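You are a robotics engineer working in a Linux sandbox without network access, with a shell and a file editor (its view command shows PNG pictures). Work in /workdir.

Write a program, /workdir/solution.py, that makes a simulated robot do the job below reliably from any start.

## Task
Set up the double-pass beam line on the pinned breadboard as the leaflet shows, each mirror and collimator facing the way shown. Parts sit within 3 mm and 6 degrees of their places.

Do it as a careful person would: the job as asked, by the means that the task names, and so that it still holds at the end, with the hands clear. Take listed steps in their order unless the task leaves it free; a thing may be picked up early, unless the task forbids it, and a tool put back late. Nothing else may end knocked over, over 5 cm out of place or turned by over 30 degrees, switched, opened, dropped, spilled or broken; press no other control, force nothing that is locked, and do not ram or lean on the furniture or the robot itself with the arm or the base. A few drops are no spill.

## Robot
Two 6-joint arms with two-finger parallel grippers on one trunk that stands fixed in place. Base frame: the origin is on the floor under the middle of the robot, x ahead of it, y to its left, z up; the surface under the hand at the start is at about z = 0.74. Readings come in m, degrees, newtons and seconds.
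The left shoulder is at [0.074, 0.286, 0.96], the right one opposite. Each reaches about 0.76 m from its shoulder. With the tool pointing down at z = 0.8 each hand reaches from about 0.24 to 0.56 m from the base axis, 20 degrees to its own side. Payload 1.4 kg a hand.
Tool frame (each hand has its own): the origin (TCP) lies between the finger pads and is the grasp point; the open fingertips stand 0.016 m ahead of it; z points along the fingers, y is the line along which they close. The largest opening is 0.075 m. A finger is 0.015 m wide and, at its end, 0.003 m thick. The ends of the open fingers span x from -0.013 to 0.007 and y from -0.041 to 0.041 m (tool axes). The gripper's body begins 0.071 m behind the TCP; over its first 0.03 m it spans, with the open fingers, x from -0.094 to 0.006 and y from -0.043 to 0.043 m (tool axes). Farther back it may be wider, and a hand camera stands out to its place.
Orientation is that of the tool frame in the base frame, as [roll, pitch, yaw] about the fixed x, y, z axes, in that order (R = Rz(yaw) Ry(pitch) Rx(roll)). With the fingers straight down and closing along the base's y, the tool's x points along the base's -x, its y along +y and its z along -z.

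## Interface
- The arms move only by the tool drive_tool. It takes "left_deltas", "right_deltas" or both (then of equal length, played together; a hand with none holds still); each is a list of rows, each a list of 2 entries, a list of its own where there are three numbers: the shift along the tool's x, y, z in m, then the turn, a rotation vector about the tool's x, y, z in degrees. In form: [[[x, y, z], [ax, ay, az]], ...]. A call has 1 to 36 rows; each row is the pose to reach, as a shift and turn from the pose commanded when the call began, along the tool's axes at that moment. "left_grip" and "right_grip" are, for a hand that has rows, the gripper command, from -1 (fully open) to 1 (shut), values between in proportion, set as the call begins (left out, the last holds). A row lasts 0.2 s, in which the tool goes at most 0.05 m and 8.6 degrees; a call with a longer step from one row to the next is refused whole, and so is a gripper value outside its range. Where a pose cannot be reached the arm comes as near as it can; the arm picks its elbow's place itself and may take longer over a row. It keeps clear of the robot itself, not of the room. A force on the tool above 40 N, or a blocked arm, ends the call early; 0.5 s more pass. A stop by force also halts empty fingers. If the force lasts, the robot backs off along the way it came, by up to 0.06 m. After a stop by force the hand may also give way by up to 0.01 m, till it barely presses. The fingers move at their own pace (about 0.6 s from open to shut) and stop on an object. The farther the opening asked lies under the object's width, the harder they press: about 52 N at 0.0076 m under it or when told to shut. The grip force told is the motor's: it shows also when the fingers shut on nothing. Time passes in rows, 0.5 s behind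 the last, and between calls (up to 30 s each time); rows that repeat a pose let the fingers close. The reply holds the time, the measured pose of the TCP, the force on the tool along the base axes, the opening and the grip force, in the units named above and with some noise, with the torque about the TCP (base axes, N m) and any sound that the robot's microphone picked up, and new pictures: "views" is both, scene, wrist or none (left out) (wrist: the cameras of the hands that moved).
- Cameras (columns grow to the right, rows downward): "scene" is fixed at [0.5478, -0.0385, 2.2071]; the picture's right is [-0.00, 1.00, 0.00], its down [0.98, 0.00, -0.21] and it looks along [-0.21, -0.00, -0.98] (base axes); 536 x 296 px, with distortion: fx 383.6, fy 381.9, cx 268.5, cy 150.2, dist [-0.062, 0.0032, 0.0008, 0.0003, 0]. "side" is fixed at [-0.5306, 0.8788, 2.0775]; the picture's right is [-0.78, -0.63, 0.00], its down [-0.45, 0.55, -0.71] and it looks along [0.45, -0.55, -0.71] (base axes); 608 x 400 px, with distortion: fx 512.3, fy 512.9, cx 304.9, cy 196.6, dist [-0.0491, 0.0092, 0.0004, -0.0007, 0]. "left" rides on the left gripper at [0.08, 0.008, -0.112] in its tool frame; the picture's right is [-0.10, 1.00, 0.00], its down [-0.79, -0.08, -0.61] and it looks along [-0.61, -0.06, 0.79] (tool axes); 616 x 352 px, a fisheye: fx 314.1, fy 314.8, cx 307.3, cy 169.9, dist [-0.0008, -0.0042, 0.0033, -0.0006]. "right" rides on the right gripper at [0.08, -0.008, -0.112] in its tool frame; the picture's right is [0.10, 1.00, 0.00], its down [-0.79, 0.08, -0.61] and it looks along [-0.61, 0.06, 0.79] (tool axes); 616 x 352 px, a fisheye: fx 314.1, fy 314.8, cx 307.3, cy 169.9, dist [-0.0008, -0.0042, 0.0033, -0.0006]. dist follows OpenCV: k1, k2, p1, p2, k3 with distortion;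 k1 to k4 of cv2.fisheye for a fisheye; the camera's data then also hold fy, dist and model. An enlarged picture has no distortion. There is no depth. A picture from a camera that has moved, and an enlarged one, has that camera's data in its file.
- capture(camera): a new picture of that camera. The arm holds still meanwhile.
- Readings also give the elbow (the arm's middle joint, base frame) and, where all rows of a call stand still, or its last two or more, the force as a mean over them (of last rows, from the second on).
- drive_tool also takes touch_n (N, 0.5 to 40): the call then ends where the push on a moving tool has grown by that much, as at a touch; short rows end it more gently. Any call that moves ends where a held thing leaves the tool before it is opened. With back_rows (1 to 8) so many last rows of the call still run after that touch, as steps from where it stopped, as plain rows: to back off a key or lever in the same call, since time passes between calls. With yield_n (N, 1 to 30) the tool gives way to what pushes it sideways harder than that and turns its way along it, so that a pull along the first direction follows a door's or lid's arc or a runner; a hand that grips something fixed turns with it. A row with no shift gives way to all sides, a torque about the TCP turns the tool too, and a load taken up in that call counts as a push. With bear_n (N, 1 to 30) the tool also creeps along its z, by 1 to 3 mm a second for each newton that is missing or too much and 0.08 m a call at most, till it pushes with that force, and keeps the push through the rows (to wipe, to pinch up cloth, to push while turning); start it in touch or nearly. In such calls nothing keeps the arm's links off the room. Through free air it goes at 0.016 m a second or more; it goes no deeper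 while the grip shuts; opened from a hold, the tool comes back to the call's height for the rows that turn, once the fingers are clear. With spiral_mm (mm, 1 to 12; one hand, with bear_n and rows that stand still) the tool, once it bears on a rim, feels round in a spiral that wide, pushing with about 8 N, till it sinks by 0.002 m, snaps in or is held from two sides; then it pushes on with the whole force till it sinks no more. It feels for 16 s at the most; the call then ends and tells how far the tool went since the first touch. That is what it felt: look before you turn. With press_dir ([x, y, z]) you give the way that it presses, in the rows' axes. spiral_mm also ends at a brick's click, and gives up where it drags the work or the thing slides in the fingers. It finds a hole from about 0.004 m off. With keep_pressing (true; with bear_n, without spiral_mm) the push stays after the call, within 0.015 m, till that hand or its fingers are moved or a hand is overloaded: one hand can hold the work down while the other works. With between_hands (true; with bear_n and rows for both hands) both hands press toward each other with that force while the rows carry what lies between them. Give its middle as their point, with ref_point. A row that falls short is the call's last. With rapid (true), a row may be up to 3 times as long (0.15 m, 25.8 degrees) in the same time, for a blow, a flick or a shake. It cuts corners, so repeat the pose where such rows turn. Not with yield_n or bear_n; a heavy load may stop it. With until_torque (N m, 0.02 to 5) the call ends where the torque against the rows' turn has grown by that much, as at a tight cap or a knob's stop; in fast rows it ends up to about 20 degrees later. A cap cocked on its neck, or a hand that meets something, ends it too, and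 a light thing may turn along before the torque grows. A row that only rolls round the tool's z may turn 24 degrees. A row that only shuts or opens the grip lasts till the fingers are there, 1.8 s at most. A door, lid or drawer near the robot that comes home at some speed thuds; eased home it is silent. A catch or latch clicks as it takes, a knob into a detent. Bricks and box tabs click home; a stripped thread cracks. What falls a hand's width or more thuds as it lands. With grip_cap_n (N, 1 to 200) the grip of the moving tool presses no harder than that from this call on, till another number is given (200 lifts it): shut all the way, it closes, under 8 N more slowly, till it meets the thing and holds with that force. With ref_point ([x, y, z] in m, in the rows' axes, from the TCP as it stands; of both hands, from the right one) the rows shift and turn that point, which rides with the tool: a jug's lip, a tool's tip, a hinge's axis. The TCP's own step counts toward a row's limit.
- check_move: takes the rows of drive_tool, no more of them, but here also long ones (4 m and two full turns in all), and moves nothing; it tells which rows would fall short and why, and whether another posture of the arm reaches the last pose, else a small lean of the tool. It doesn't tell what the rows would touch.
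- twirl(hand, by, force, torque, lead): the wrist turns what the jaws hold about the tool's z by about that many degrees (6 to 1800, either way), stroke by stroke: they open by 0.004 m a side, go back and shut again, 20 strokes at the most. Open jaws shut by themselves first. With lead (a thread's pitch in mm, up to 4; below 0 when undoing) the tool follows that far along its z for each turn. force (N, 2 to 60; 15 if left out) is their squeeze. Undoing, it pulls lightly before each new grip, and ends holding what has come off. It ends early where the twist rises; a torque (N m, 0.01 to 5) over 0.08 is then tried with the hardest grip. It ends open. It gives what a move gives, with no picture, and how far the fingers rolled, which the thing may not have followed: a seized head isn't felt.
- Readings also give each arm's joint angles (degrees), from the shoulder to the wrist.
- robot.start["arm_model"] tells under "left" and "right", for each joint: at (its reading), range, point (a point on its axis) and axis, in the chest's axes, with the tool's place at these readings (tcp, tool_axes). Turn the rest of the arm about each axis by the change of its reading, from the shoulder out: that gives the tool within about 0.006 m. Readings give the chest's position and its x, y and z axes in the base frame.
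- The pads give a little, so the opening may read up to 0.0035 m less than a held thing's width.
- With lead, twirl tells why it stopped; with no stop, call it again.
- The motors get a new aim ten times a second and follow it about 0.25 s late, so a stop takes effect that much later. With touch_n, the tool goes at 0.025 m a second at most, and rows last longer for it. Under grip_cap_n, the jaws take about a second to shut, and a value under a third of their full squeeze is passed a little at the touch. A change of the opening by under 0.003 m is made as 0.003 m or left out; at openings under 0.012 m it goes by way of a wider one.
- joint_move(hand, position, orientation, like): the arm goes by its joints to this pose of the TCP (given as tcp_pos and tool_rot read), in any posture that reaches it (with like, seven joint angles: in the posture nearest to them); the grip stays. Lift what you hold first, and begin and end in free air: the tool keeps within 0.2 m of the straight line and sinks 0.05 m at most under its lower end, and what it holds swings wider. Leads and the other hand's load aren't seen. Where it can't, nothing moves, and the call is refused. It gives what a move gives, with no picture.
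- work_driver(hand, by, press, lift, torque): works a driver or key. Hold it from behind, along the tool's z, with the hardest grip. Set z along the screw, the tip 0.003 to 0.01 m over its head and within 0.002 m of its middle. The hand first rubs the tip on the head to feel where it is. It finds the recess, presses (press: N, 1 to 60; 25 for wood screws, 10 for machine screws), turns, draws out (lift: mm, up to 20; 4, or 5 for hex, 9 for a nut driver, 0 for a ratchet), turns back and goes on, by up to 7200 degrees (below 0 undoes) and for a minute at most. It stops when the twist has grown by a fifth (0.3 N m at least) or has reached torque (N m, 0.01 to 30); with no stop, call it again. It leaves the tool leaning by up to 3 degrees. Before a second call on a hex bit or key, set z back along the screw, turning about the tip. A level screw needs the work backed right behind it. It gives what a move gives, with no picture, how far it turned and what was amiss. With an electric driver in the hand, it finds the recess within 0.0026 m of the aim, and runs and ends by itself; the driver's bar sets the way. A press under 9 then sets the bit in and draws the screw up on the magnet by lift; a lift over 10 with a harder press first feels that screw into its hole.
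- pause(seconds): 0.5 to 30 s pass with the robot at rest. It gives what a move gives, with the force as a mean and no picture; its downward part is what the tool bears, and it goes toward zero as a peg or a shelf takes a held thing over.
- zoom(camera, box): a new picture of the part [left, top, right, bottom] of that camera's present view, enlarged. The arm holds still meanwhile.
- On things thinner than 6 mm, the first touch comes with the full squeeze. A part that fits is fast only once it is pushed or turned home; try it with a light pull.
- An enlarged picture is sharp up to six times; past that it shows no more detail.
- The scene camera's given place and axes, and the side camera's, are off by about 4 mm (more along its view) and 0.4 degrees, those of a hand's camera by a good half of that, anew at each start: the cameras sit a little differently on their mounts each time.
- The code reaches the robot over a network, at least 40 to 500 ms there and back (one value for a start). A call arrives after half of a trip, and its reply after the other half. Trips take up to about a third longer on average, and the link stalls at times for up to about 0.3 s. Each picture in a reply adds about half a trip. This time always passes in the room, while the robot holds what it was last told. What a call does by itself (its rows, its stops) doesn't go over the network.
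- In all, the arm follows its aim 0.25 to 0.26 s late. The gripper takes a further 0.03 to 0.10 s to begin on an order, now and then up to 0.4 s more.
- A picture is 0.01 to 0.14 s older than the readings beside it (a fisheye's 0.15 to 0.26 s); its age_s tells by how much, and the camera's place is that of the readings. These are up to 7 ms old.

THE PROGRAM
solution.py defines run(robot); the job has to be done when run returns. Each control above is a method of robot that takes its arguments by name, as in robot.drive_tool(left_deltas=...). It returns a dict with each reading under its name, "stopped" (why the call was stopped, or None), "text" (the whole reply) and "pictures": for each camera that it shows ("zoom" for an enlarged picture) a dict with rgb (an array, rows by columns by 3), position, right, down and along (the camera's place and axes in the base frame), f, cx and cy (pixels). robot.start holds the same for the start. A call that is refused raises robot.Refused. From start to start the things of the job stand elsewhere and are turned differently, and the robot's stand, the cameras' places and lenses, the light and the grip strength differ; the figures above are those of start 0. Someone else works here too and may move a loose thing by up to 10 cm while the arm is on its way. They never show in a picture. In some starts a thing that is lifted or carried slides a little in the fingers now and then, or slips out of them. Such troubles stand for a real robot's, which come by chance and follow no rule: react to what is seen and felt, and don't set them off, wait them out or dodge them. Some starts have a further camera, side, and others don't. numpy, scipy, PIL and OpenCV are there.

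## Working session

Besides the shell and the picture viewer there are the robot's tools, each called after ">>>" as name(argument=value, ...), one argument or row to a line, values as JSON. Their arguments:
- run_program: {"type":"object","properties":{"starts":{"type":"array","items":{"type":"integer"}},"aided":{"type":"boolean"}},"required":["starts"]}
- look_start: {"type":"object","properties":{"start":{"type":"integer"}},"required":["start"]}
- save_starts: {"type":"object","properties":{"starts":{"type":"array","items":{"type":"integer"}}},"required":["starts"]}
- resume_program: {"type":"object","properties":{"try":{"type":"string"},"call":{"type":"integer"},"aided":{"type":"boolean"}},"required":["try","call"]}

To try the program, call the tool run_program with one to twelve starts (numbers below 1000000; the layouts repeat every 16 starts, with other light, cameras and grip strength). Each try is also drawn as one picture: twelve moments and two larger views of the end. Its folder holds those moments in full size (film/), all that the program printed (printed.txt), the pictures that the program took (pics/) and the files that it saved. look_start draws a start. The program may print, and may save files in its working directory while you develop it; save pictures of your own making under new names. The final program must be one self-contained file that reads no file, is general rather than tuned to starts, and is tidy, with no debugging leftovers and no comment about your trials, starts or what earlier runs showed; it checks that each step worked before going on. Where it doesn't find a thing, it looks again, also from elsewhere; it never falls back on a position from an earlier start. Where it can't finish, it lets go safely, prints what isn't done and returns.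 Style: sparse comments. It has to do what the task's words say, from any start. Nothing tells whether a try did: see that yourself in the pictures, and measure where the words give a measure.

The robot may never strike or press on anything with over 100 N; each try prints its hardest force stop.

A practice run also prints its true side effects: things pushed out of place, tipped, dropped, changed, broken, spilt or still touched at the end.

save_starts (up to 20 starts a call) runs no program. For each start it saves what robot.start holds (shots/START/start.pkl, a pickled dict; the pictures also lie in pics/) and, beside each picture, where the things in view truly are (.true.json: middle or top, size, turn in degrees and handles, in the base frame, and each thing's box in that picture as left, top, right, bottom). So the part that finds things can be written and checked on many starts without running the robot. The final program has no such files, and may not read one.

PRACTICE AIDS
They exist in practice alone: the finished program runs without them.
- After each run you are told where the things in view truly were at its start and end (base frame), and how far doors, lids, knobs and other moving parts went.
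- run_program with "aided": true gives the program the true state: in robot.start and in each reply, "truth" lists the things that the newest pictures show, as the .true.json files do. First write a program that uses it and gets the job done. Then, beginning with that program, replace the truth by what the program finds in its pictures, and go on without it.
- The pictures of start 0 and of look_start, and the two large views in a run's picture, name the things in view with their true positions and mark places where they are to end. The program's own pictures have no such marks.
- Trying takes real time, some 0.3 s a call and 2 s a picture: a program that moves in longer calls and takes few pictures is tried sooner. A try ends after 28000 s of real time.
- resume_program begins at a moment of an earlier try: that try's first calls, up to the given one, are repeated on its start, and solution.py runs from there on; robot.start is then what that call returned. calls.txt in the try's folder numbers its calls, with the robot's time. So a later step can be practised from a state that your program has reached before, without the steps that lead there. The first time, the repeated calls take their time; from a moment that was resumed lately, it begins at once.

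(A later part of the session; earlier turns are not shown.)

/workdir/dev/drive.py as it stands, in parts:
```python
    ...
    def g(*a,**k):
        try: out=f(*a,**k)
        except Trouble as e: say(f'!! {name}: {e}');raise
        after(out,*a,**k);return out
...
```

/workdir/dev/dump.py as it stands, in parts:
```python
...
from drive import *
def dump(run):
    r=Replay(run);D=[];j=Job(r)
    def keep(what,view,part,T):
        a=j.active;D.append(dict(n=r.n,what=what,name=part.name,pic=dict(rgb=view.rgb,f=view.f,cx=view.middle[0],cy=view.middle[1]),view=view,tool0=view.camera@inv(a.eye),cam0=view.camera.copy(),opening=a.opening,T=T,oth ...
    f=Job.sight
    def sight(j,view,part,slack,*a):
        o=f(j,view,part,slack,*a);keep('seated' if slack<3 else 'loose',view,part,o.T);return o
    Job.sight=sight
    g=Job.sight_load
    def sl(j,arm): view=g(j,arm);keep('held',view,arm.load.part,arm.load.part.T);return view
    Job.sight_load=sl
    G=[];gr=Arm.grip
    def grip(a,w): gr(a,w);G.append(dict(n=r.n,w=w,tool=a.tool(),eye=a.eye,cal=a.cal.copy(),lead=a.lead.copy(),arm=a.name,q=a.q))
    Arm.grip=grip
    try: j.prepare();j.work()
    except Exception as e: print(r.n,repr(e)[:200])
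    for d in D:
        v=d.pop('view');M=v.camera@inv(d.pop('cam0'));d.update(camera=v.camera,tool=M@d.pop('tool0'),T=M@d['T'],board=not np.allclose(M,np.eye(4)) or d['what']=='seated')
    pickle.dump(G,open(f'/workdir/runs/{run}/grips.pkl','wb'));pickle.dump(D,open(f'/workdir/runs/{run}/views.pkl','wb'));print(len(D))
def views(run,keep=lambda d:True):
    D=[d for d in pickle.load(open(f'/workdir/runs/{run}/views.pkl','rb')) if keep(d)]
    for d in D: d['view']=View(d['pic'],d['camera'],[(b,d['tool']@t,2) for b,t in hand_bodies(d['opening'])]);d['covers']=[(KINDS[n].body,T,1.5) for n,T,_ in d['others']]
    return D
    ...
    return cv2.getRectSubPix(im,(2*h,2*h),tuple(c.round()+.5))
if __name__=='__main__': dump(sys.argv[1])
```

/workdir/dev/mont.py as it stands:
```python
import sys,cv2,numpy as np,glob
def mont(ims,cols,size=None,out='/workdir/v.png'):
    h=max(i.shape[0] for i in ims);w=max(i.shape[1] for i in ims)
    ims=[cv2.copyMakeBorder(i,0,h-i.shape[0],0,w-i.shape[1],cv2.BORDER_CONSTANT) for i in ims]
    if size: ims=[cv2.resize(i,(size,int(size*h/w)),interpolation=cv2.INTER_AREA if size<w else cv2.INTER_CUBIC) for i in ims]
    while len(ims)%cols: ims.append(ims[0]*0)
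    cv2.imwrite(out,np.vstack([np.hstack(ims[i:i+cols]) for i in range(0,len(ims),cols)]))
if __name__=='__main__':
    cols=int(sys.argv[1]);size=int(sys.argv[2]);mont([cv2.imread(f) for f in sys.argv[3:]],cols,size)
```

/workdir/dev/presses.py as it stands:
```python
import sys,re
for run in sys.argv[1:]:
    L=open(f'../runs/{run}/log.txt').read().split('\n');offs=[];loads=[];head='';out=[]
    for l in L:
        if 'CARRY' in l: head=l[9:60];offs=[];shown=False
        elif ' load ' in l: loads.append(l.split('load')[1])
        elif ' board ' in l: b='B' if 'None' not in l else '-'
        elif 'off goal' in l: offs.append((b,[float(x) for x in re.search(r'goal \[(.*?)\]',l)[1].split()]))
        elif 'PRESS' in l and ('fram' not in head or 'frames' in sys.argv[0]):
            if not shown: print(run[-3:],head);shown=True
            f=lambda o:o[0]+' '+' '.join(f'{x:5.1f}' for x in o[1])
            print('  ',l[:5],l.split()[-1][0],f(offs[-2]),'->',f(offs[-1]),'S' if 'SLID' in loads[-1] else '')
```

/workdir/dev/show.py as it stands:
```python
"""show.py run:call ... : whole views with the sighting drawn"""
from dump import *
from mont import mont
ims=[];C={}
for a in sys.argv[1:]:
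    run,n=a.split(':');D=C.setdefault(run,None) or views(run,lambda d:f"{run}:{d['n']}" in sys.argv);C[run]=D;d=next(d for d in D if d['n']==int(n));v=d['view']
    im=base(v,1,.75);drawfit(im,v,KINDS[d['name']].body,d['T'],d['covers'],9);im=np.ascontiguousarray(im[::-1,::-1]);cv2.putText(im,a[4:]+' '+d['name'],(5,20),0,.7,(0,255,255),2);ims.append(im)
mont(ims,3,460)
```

```bash
cd /workdir/dev && ls -la ../runs/025_start74/calls.pkl && sed -i "s/def dump(run):/def dump(run,N=1e9):/; s/    r=Replay(run);D=\[\];j=Job(r)/    class R(Replay):\n        def __getattr__(s,k):\n            assert s.n<N;return Replay.__getattr__(s,k)\n    r=R(run);D=[];j=Job(r)/; s/dump(sys.argv\[1\])/dump(sys.argv[1],*map(int,sys.argv[2:]))/" dump.py && export OMP_NUM_THREADS=1 OPENBLAS_NUM_THREADS=1; (python3 dump.py 025_start74 335 | tail -2 & python3 dump.py 025_start71 | tail -1 & wait); python3 show.py 025_start74:285 025_start74:326 025_start74:331; cd ..; grep -A400 'CARRY green' runs/025_start71/log.txt | grep -E 'CARRY|!!|PRESS|off goal|shake|sight|JUDGE' | cut -c1-130 | head -90
```

```text
-rw-r--r-- 1 agent agent 3770068360 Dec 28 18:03 ../runs/025_start74/calls.pkl
335 AssertionError()
45
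212
== CARRY green fr>16 r c0.4 tilt10/10 w6 room86/79
[551 1111s]  sight green frame 0.81 [ 0.76 -0.47  0.13 -0.24 -0.75 -0.12] z -5.9
[554 1115s]  sight green frame 0.82 [-0.14 -0.15 -0.06 -0.02 -0.    0.01] z -5.9
[562 1131s]  off goal [-2.02  2.81 34.32  1.39  0.3  -0.03] corr [-0.2  -0.06  0.66]
[563 1133s]  off goal [-1.94  2.86 34.28  1.39  0.28 -0.02] corr [-0.17 -0.1   0.68]
[565 1142s]  shake [ 4.03  1.6  -0.33]
[567 1144s]  off goal [-1.77  3.33 34.38  0.69 -0.05  0.14] corr [-0.84 -0.08  0.29]
[567 1144s]  PRESS False
[571 1153s]  off goal [-1.79  1.92 34.33  0.79  1.12  0.07] corr [-0.62  0.2   0.45]
[574 1159s]  off goal [-1.71  3.6  34.32  1.11  1.06  0.03] corr [-0.25 -0.59  0.38]
[576 1169s]  shake [ 3.44 -0.76 -0.51]
[578 1171s]  off goal [ 0.13  3.4  21.95 -0.    0.04 -0.  ] corr [-0.52  0.32  0.11]
[578 1171s]  PRESS False
[582 1181s]  off goal [-1.05 -0.43 31.88  0.43  0.04  0.34] corr [-0.13  0.11  0.61]
[586 1189s]  off goal [-1.3   0.5  31.85  0.78  0.07  0.95] corr [-0.5  -0.3   0.44]
[588 1199s]  shake [ 1.96  1.97 -0.63]
[590 1202s]  off goal [-1.37  0.58 31.61  0.25 -0.13  0.95] corr [-0.72 -0.64  0.36]
[590 1202s]  PRESS False
[594 1211s]  off goal [-0.71  2.87 29.84  0.4   0.48 -0.64] corr [ 0.03 -0.26  0.79]
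[595 1213s]  off goal [-0.72  2.95 29.9   0.41  0.49 -0.64] corr [ 0.11 -0.25  0.85]
[597 1224s]  shake [ 2.84  0.22 -0.51]
[599 1226s]  off goal [-0.47  3.3  22.1  -0.31  0.02 -0.02] corr [-0.63 -0.02  0.53]
[599 1226s]  PRESS False
[603 1235s]  off goal [-1.81  0.05 32.23  0.95  0.59  0.58] corr [-0.57 -0.31  0.7 ]
[604 1237s]  off goal [-1.98  0.18 32.23  0.95  0.84  0.56] corr [-0.57 -0.26  0.71]
[606 1248s]  shake [ 2.9   1.9  -0.25]
[608 1251s]  off goal [-1.68  1.25 31.4   0.37  0.38  0.58] corr [-0.34  0.44  0.3 ]
[608 1251s]  PRESS False
[612 1260s]  off goal [-0.34  3.77 29.83  0.14 -0.07 -0.27] corr [-0.67 -0.36  0.49]
[614 1266s]  off goal [-0.43  3.66 29.85  0.07  0.02 -0.28] corr [-0.52 -0.6   0.5 ]
[616 1276s]  shake [ 1.84 -0.3  -1.84]
[618 1279s]  off goal [-0.4   3.26 22.31 -0.47 -0.4  -0.02] corr [-0.79 -0.06  0.25]
[618 1279s]  PRESS False
[622 1287s]  off goal [-2.83  5.23 34.57  1.58  0.12  0.21] corr [ 0.42 -0.27  0.79]
[625 1294s]  off goal [-2.43  3.18 34.2   1.09  0.57  0.23] corr [ 0.3  -0.    0.63]
[627 1303s]  shake [ 3.98  2.83 -0.28]
[629 1306s]  off goal [-2.59  3.23 34.29  0.71  0.32  0.4 ] corr [-0.59  0.28  0.42]
[629 1306s]  PRESS False
[633 1315s]  off goal [-0.16  1.97 31.65  0.98 -0.17 -0.25] corr [0.61 0.16 0.82]
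[638 1325s]  off goal [-0.62  3.09 32.77  1.    0.14 -0.86] corr [ 0.26 -0.32  0.91]
[643 1336s]  off goal [-2.31  0.38 33.13  0.67  1.19  0.01] corr [-0.95  0.51  0.78]
[653 1360s]  off goal [-1.95  1.65 33.8   0.83  0.97 -0.18] corr [-0.76  0.56  0.76]
[655 1371s]  shake [ 2.35  0.93 -3.15]
[656 1376s]  shake [ 3.16  0.21 -0.14]
[658 1379s]  off goal [-0.09  3.49 21.84  0.02 -0.29 -0.08] corr [-1.02  0.49  0.42]
[658 1379s]  PRESS False
[662 1388s]  off goal [ 0.84  4.47 32.16  1.74 -1.14 -0.7 ] corr [-0.25  0.14  0.6 ]
[665 1394s]  off goal [-0.48  1.19 32.35  1.01 -0.44 -0.81] corr [-0.31 -1.05  0.43]
[667 1404s]  shake [ 2.83  0.28 -0.64]
[669 1407s]  off goal [-0.4   1.22 31.61  0.65 -0.55 -0.84] corr [-1.1  -0.03  0.52]
[669 1407s]  PRESS False
[670 1410s] !! perform: the green frame did not go home
[676 1420s]  off goal [-0.51  3.05 32.28  1.21  0.26 -0.36] corr [-0.11 -0.74  0.8 ]
[679 1427s]  off goal [-0.59  2.78 32.66  1.15  0.06 -0.2 ] corr [-0.05 -1.13  0.74]
[681 1431s]  off goal [-1.71  2.52 32.81  1.14  0.83 -0.12] corr [-0.14 -1.13  0.84]
[683 1441s]  shake [ 3.04 -0.23 -0.91]
[685 1443s]  off goal [-0.34  3.15 20.57  0.32 -0.31  0.07] corr [ 0.05 -1.13  0.35]
[685 1443s]  PRESS False
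[689 1452s]  off goal [-0.35  3.65 30.95  1.41 -0.52 -0.  ] corr [ 0.59 -0.38  1.03]
[691 1456s]  off goal [-0.37  1.81 31.17  1.01 -0.43 -0.03] corr [ 0.31 -0.75  0.53]
[693 1465s]  shake [ 3.22  0.81 -2.26]
[694 1471s]  shake [ 4.03  0.41 -0.2 ]
[696 1474s]  off goal [-0.74  3.16 21.74  0.25 -0.77  0.12] corr [-0.39 -1.27  0.39]
[696 1474s]  PRESS False
[700 1483s]  off goal [-0.6   1.83 31.08  0.83  0.11  0.13] corr [-0.32 -0.26  0.76]
[702 1487s]  off goal [-0.65  1.56 30.96  0.67  0.2  -0.02] corr [ 0.44 -0.86  0.51]
[704 1497s]  shake [ 4.92 -0.26 -2.01]
[705 1502s]  shake [ 4.48  0.48 -0.28]
[707 1505s]  off goal [-0.08  2.89 20.31  0.01 -0.18  0.  ] corr [-0.49  0.08  0.41]
[707 1505s]  PRESS False
[711 1513s]  off goal [-2.21  4.3  33.94  1.55  0.03  0.32] corr [0.37 0.39 0.62]
[712 1515s]  off goal [-2.18  4.47 33.98  1.53 -0.02  0.3 ] corr [0.37 0.41 0.64]
[714 1524s]  shake [ 3.98  3.27 -0.2 ]
[716 1527s]  off goal [-2.24  4.82 33.87  1.09 -0.3   0.52] corr [ 0.08 -0.91  0.32]
[716 1527s]  PRESS False
[720 1535s]  off goal [-1.19 -0.18 31.76  0.79  0.39  0.08] corr [-0.46 -0.14  0.86]
[721 1537s]  off goal [-1.18 -0.17 31.76  0.79  0.38  0.06] corr [-0.45 -0.17  0.86]
[723 1548s]  shake [ 2.46  1.31 -0.61]
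[725 1550s]  off goal [-0.89 -0.   31.66  0.39  0.39  0.15] corr [-0.91 -0.41  0.55]
[725 1550s]  PRESS False
[729 1558s]  off goal [-0.67  5.76 33.59  1.52  0.09  0.1 ] corr [ 0.07 -0.23  0.91]
[736 1572s]  off goal [-1.68  3.77 34.34  1.    0.97  0.15] corr [-0.31 -0.2   0.67]
[740 1581s]  off goal [-1.97  5.69 34.07  1.31  0.6   0.18] corr [-0.74  0.5   0.35]
[742 1592s]  shake [ 3.78  2.98 -0.42]
[744 1595s]  off goal [-2.14  5.61 33.75  0.74  0.42  0.24] corr [-0.83 -0.27  0.32]
[744 1595s]  PRESS False
[748 1604s]  off goal [-0.41  0.57 31.55  0.27  0.42 -0.28] corr [-0.26 -0.92  0.63]
[752 1614s]  off goal [-0.72  0.89 31.84  0.38  0.58 -0.22] corr [-0.42 -1.47  0.52]
[754 1619s]  off goal [-1.18  1.48 31.94  0.54  0.59 -0.37] corr [-0.51 -1.43  0.65]
[756 1631s]  shake [ 2.43 -0.3  -0.57]
```

View /workdir/v.png

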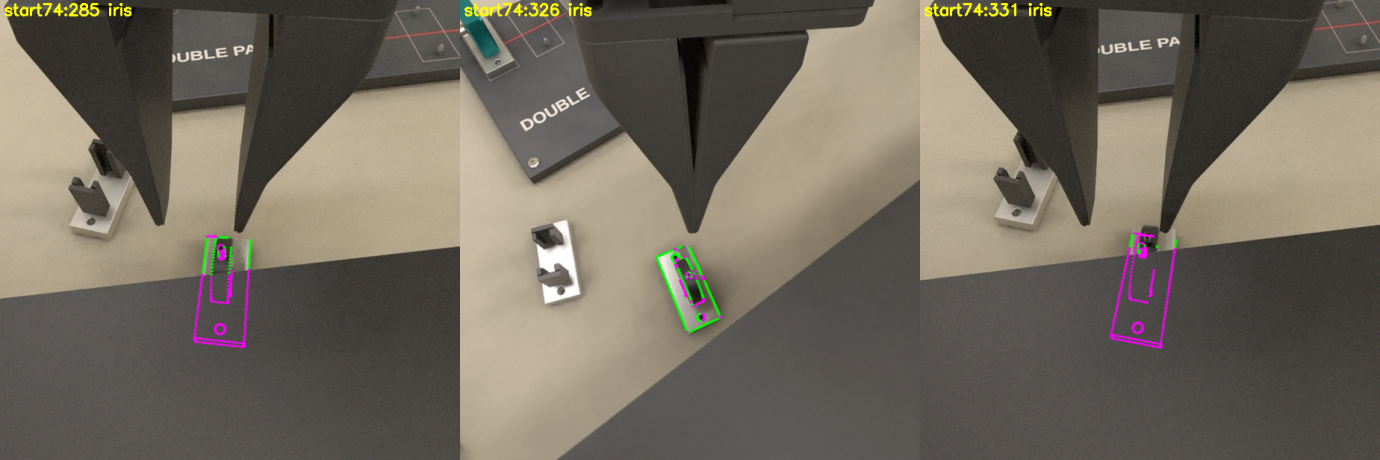

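```bash
cd /workdir/dev && rm ../runs/025_start74/calls.pkl && export OMP_NUM_THREADS=1 OPENBLAS_NUM_THREADS=1; cat > t38.py <<'E'
from dump import *
D=views('025_start74',lambda d:d['n'] in(285,326,331,324));rows=[]
for d in D:
    v=d['view'];g=cv2.GaussianBlur(v.rgb.astype(np.float32),(0,0),1.5);dark=g[...,0]-g[...,2]<8;H,W=dark.shape;U=[]
    for x in range(10,W-10,10):
        col=dark[:,x];k=np.argmin(col)
        if col[0] and 3<k<H*.75: U.append((x,k))
    U=np.array(U,float);ray=np.insert((U-v.middle)/v.f,2,1,-1)@v.camera[:3,:3].T
    s=ray[:,0]/ray[:,2];print(d['n'],len(U),v.eye+(407.7,40,752),np.percentile(s,(20,50,80)).round(3).tolist());e=v.eye+(407.7,40,752);m=np.median(s);rows.append((1,-m,e[0]-m*e[2]))
R=np.array(rows);print(np.linalg.lstsq(R[:,:2],R[:,2],rcond=None)[:2])
E
python3 t38.py; python3 show.py 025_start71:554 025_start71:563 025_start71:567 025_start71:578 025_start71:590 025_start71:658; cd ..; for s in 71 72 75; do grep -A400 'CARRY green' runs/025_start$s/log.txt | grep -E ' load |grip|CARRY|!!' | cut -c1-80 | awk 'NR<7 || /CARRY|!!|grip/' | head -24; done
```

```text
285 55 [124.39 186.57 959.13] [-0.382, -0.38, -0.373]
326 47 [ 164.96  215.99 1042.8 ] [0.019, 0.02, 0.021]
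331 60 [120.51 188.89 956.83] [-0.431, -0.43, -0.429]
(array([161.34, 861.92]), array([0.]))
== CARRY green fr>16 r c0.4 tilt10/10 w6 room86/79
[556 1117s]  grip 0 -> 5.0
[559 1125s]  load 0.82 [0.4, 0.1, -0.1, -0.1, -0.0, -0.0]  
[562 1130s]  load 0.73 [0.4, -0.1, -0.1, 0.3, -0.0, -0.1]  
[563 1132s]  load 0.70 [0.4, -0.1, -0.1, 0.3, -0.0, -0.1]  
[567 1144s]  load 0.70 [0.5, -0.2, -0.1, 0.4, -0.0, -0.1]  
[670 1410s] !! perform: the green frame did not go home
[800 1746s] !! recover: the green frame did not go home
[815 1787s]  grip 18 -> 17.9
== CARRY green fr>16 r c0.5 tilt25/25 w6 room77/77
[824 1800s]  grip 0 -> 5.0
[836 1833s]  grip 18 -> 17.9
== CARRY blue fra>14 r c0.4 tilt10/10 w6 room75/63
[847 1850s]  grip 0 -> 5.0
[863 1898s]  grip 18 -> 17.9
== CARRY None
== CARRY green fr>16 r c0.5 tilt25/25 w6 room98/37
[655 1223s]  grip 0 -> 4.9
[658 1231s]  load 0.89 [-0.1, -0.7, -0.5, -0.2, 0.0, 0.0]  
[661 1237s]  load 0.85 [-0.1, -0.8, -0.4, 0.1, 0.0, -0.1]  
[663 1241s]  load 0.86 [-0.0, -0.8, -0.6, 0.2, 0.0, -0.1]  
[664 1243s]  load 0.85 [-0.0, -0.8, -0.6, 0.2, 0.0, -0.1]  
[746 1448s] !! perform: the green frame did not go home
[752 1461s]  grip 18 -> 17.9
== CARRY red fram>13 l c0.5 tilt25/25 w6 room64/40
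[766 1481s]  grip 0 -> 4.9
[779 1514s]  grip 18 -> 17.9
== CARRY green fr>16 l c0.4 tilt15/15 w6 room86/27
[792 1530s]  grip 0 -> 5.2
[808 1570s]  grip 18 -> 18.2
== CARRY None
== CARRY green fr>16 r c0.5 tilt25/25 w6 room87/29
[657 1216s]  grip 0 -> 4.9
[660 1223s]  load 0.86 [0.6, -0.8, -0.3, -0.1, 0.0, -0.0]  
[663 1229s]  load 0.93 [0.5, -0.9, -0.3, 0.1, 0.0, -0.1]  
[664 1231s]  load 0.93 [0.5, -0.9, -0.3, 0.1, 0.0, -0.1]  
[665 1233s]  load 0.94 [0.5, -0.9, -0.3, 0.1, 0.0, -0.1]  
[762 1461s] !! perform: the green frame did not go home
[768 1476s]  grip 18 -> 17.9
== CARRY red fram>13 l c0.4 tilt15/15 w6 room67/44
[780 1494s]  grip 0 -> 4.9
[795 1525s]  grip 18 -> 17.9
== CARRY green fr>16 l c0.4 tilt10/10 w6 room84/54
[807 1539s]  grip 0 -> 4.9
[821 1573s]  grip 18 -> 17.9
== CARRY None
```

View /workdir/v.png

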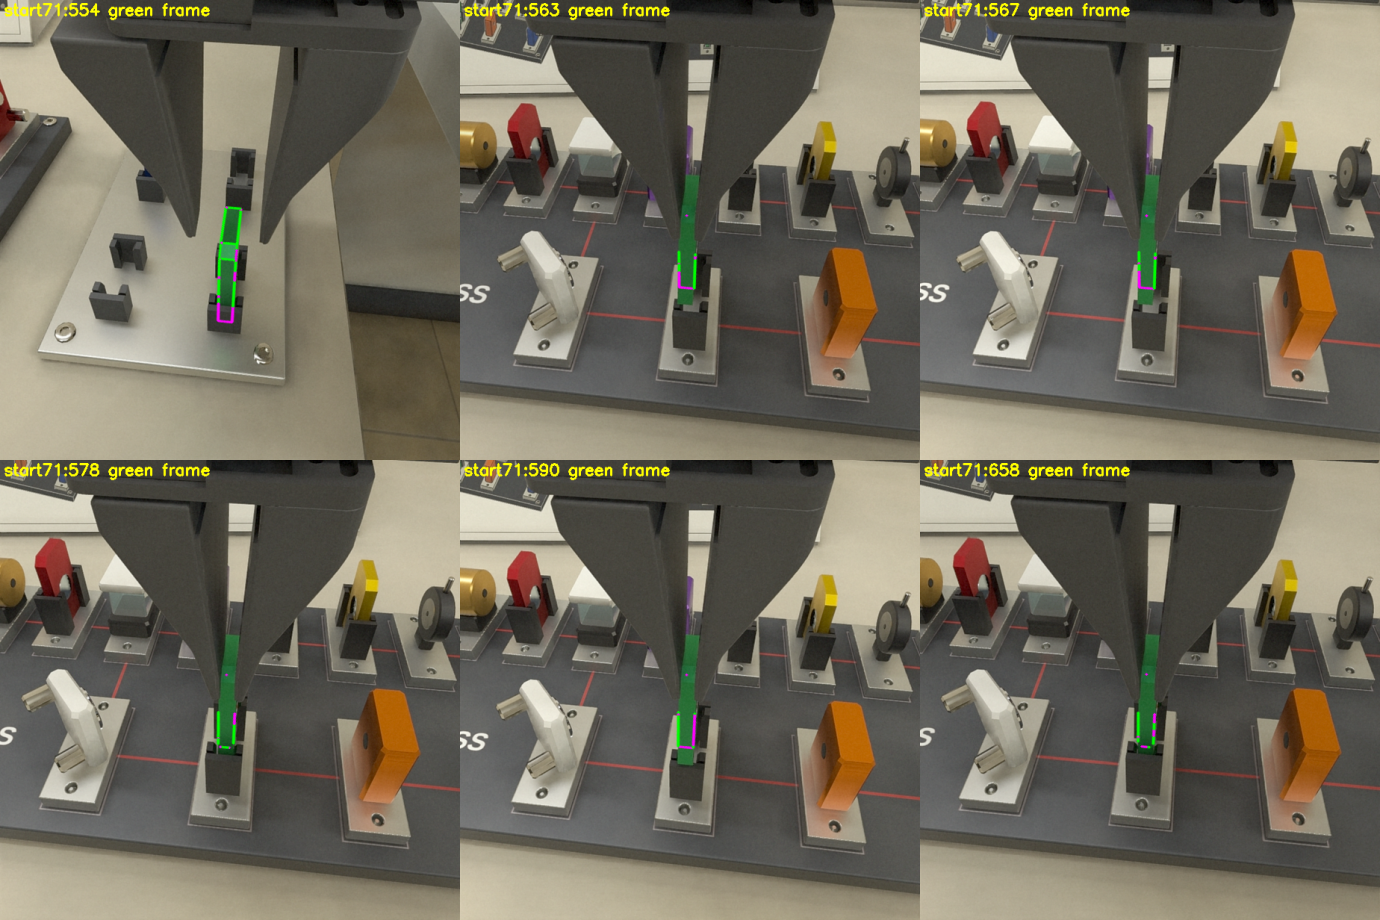

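```bash
cd /workdir && for f in runs/02[45]*/log.txt; do awk -v f=${f:14:2} '/CARRY/{c=$0; n=0; p=0} /PRESS/{p++} / load /{n++} /SLID/{sub(/== CARRY /,"",c); split(c,a," room"); sub(/.*load/,""); print f, a[1], "look", n, "p" p, $0}' $f; done | sed 's/SLID//; s/ c[0-9.]* / /; s/, / /g' | head -70; cd dev; export OMP_NUM_THREADS=1 OPENBLAS_NUM_THREADS=1; (python3 dump.py 025_start72 | tail -1 & python3 dump.py 025_start75 | tail -1 & wait); python3 presses.py 025_start66 025_start69 025_start70 | grep -B1 ' F ' | grep -v '^--' | cut -c1-110
```

```text
50 output c>12 r tilt5/5 w30 look 4 p0  0.66 [1.1 0.0 -0.8 -0.4 2.5 -0.1]  
53 holder>None l tilt50/50 w14 look 1 p0  0.62 [6.7 1.7 -4.2 -0.4 9.7 0.8]  
53 end mirr>None r tilt56/45 w28 look 1 p0  0.60 [-3.4 1.0 5.2 -1.3 1.2 -1.3]  
53 output c>12 r tilt10/10 w14 look 4 p0  0.63 [1.1 -0.5 -0.8 -0.2 5.7 0.3]  
53 output c>12 r tilt10/10 w14 look 7 p1  0.60 [-0.7 0.1 0.3 -0.1 -1.1 -0.1]  
53 shutter>11 r tilt30/30 w14 look 4 p0  0.87 [-0.7 -0.3 -1.6 -0.4 -0.7 0.2]  
53 folding >9 r tilt30/30 w28 look 8 p1  0.63 [-1.3 -0.3 -0.2 -0.7 -0.7 -0.3]  
54 input co>0 l tilt35/35 w14 look 2 p0  0.69 [3.0 0.4 -0.2 0.3 6.8 0.7]  
54 isolator>1 l tilt40/40 w28 look 1 p0  0.76 [-2.1 -0.1 0.0 0.8 -8.0 -0.3]  
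54 folding >9 r tilt30/30 w10 look 5 p0  0.60 [-0.8 -0.9 -0.5 0.3 -0.7 -0.0]  
56 holder>5 l tilt35/35 w14 look 2 p0  0.75 [-0.8 0.6 -0.2 0.1 0.9 0.1]  
57 iris>7 r tilt20/20 w7 look 7 p1  0.88 [-0.2 0.1 0.2 0.2 -1.1 0.3]  
64 holder>2 l tilt15/15 w14 look 4 p0  0.82 [-1.2 0.2 1.1 0.4 -0.2 0.8]  
66 iris>7 r tilt20/20 w7 look 7 p1  0.76 [-7.4 -0.5 0.4 0.4 -5.0 0.0]  
66 iris>7 r tilt20/20 w7 look 33 p5  0.79 [7.4 -0.0 -3.5 -0.4 4.1 -0.3]  
66 holder>10 l tilt35/35 w14 look 5 p0  0.75 [-0.2 0.1 0.8 0.1 0.6 -0.8]  
66 folding >9 l tilt30/30 w28 look 4 p0  0.60 [-0.7 -0.1 -0.4 -0.0 -0.7 -0.3]  
67 iris>7 r tilt5/5 w7 look 4 p0  0.80 [1.7 -0.3 -0.9 -0.7 3.8 -0.1]  
67 shutter>11 r tilt15/15 w14 look 4 p0  0.84 [-0.4 -0.2 -0.9 -0.2 -1.1 -0.3]  
67 folding >9 r tilt10/10 w28 look 4 p0  0.63 [-0.2 -0.5 -1.0 0.5 -0.1 -0.1]  
68 iris>7 r tilt10/10 w7 look 4 p0  0.76 [2.1 0.3 -1.7 -0.9 4.5 0.2]  
68 holder>6 r tilt40/40 w34 look 3 p0  0.60 [0.7 -0.0 -0.3 -1.5 -0.3 -1.5]  
69 holder>None l tilt50/50 w14 look 1 p0  0.60 [9.6 1.1 -7.2 0.4 14.6 0.3]  
69 holder>5 r tilt55/55 w34 look 2 p0  0.60 [-0.4 -0.5 1.4 -1.3 -0.3 -1.4]  
69 iris>7 r tilt20/20 w7 look 5 p0  0.83 [-0.2 -0.3 -1.2 0.3 -1.3 -0.0]  
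69 output c>12 r tilt10/10 w14 look 5 p0  0.66 [-0.4 -0.3 -2.2 0.0 -1.9 0.2]  
70 isolator>None l tilt55/55 w28 look 1 p0  0.66 [-1.5 -0.3 2.3 0.2 1.6 -0.9]  
70 iris>7 r tilt35/35 w7 look 1 p0  0.80 [6.0 -0.6 1.0 -0.2 4.6 0.2]  
70 isolator>1 l tilt40/40 w28 look 8 p0  0.74 [2.5 -0.1 -3.2 0.6 2.7 0.3]  
70 output c>12 r tilt0/0 w30 look 4 p0  0.69 [1.4 -0.5 -1.3 -0.1 0.9 0.2]  
71 end mirr>8 r tilt20/20 w28 look 1 p0  0.64 [0.9 0.3 4.9 -0.4 -1.7 -0.2]  
71 isolator>1 r tilt20/20 w28 look 4 p0  0.75 [0.2 0.1 -2.4 0.3 -0.7 -0.0]  
71 folding >9 r tilt10/10 w28 look 4 p0  0.62 [-0.4 -0.4 -0.9 0.5 -0.2 0.1]  
72 modulato>4 l tilt30/30 w24 look 4 p0  0.73 [0.3 0.8 -1.0 -1.0 1.0 -0.0]  
72 folding >9 r tilt30/30 w10 look 4 p0  0.60 [1.8 -1.8 -3.8 0.0 -0.5 -0.2]  
72 folding >9 r tilt30/30 w10 look 5 p1  0.60 [-1.9 0.1 3.3 0.2 -0.5 0.2]  
73 iris>7 r tilt20/20 w7 look 2 p0  0.82 [0.1 -0.4 -3.3 0.0 -1.1 -0.1]  
73 modulato>None r tilt35/35 w30 look 1 p0  0.60 [-2.6 0.2 0.4 -1.3 -0.8 -2.8]  
73 folding >9 r tilt20/20 w10 look 4 p0  0.63 [-1.4 -0.9 0.2 -0.1 -1.3 0.0]  
75 shutter>11 l tilt10/10 w14 look 4 p0  0.78 [0.2 0.2 -2.8 0.1 -1.9 -0.1]  
75 shutter>11 l tilt10/10 w14 look 18 p4  0.77 [-0.7 -0.1 1.7 0.1 0.4 0.1]  
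191
203
t66 iris>7 r c0.5 tilt20/20 w7 room83/25
   [128  F B   1.0  -2.4  15.2  -1.4  -0.4   0.1 -> B   1.5  -1.7   8.2  -0.6  -0.1   0.3 
   [138  F B   0.9  -0.6  13.7  -0.4  -0.3  -0.2 -> B  -0.2  -6.6   2.0  -4.6   0.2  -0.3 S
   [151  F B   1.1  -1.9  17.4  -1.1  -0.5   0.2 -> B   0.2   0.9   7.8  -0.4  -0.5   0.5 
   [173  F B   1.1  -4.0  16.5  -0.8  -0.5   0.0 -> B  -0.1  -6.6   2.8  -1.1  -0.4   0.0 
   [186  F B   1.2  -0.2  14.4  -1.2   0.1  -0.2 -> B   0.9   1.1   8.0  -0.6   0.3  -0.0 
t66 blue fra>14 r c0.7 tilt30/30 w6 room99/26
   [742  F B  -0.5  -0.4  25.6  -0.2   0.6  -0.2 -> B  -1.7   2.7  27.0   0.1   0.6   0.2 
t69 holder>5 r c3.9 tilt55/55 w34 room18/17
   [275  F B  -0.3  -1.2  10.6  -0.2   0.1   0.2 -> B   0.3  -2.9   6.9   0.1  -1.3   0.5 
   [287  F B   2.0  -0.5   9.0   0.0   0.2  -0.1 -> B   3.3  -2.5   5.5  -0.1  -0.6  -0.1 
   [299  F B   1.2  -1.5  12.4  -0.7   0.4   0.4 -> B   3.2  -3.6   5.0  -0.5  -0.1   0.8 
   [311  F B   3.5  -3.5  17.1  -0.8   0.1  -0.4 -> B   5.4  -1.8   6.6   0.6  -0.3  -0.2 
   [325  F B  -0.2  -0.5   9.7  -0.0  -0.7  -0.1 -> B   1.7  -2.4   5.2  -0.5  -1.6   0.1 
   [336  F B   4.8  -1.9  12.7  -0.4  -0.0   0.2 -> B   7.6  -3.3   7.2  -0.4  -0.8   0.7 
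   [353  F B   0.6  -3.9  16.6  -1.0  -0.9  -0.4 -> B   1.0  -0.6   6.9   0.2  -1.5   0.1 
   [366  F B   2.1  -1.6  13.1  -0.6   0.0  -0.1 -> B   1.9  -0.2   5.4   0.1   0.1   0.2 
t69 blue fra>14 r c0.5 tilt25/25 w6 room86/31
   [806  F B  -0.7   1.5  30.3   0.6   0.7   0.0 -> B  -0.7   3.4  26.5   0.4   0.5   0.6 
t70 iris>7 r c1.0 tilt35/35 w7 room55/42
   [161  F B   0.6  -1.2  11.0  -0.6   0.0   0.1 -> B   0.8  -1.0   8.1  -0.3   0.5   0.3 
t70 isolator>1 l c1.4 tilt40/40 w28 room31/21
   [281  F B   0.4  -0.7   9.5   1.4  -0.6   0.2 -> B  -0.3  -1.7   8.3   1.5  -1.0  -0.1 
   [293  F B   0.6   1.5   9.9  -0.5  -0.7   0.8 -> B   0.8   1.1   9.0  -0.4  -1.5   0.5 
t70 end mirr>8 r c4.5 tilt30/30 w10 room52/7
   [514  F B  -0.2   2.9  16.3   1.1   0.1   0.1 -> B   0.1   6.0   7.2   1.4  -0.0   0.5 
```

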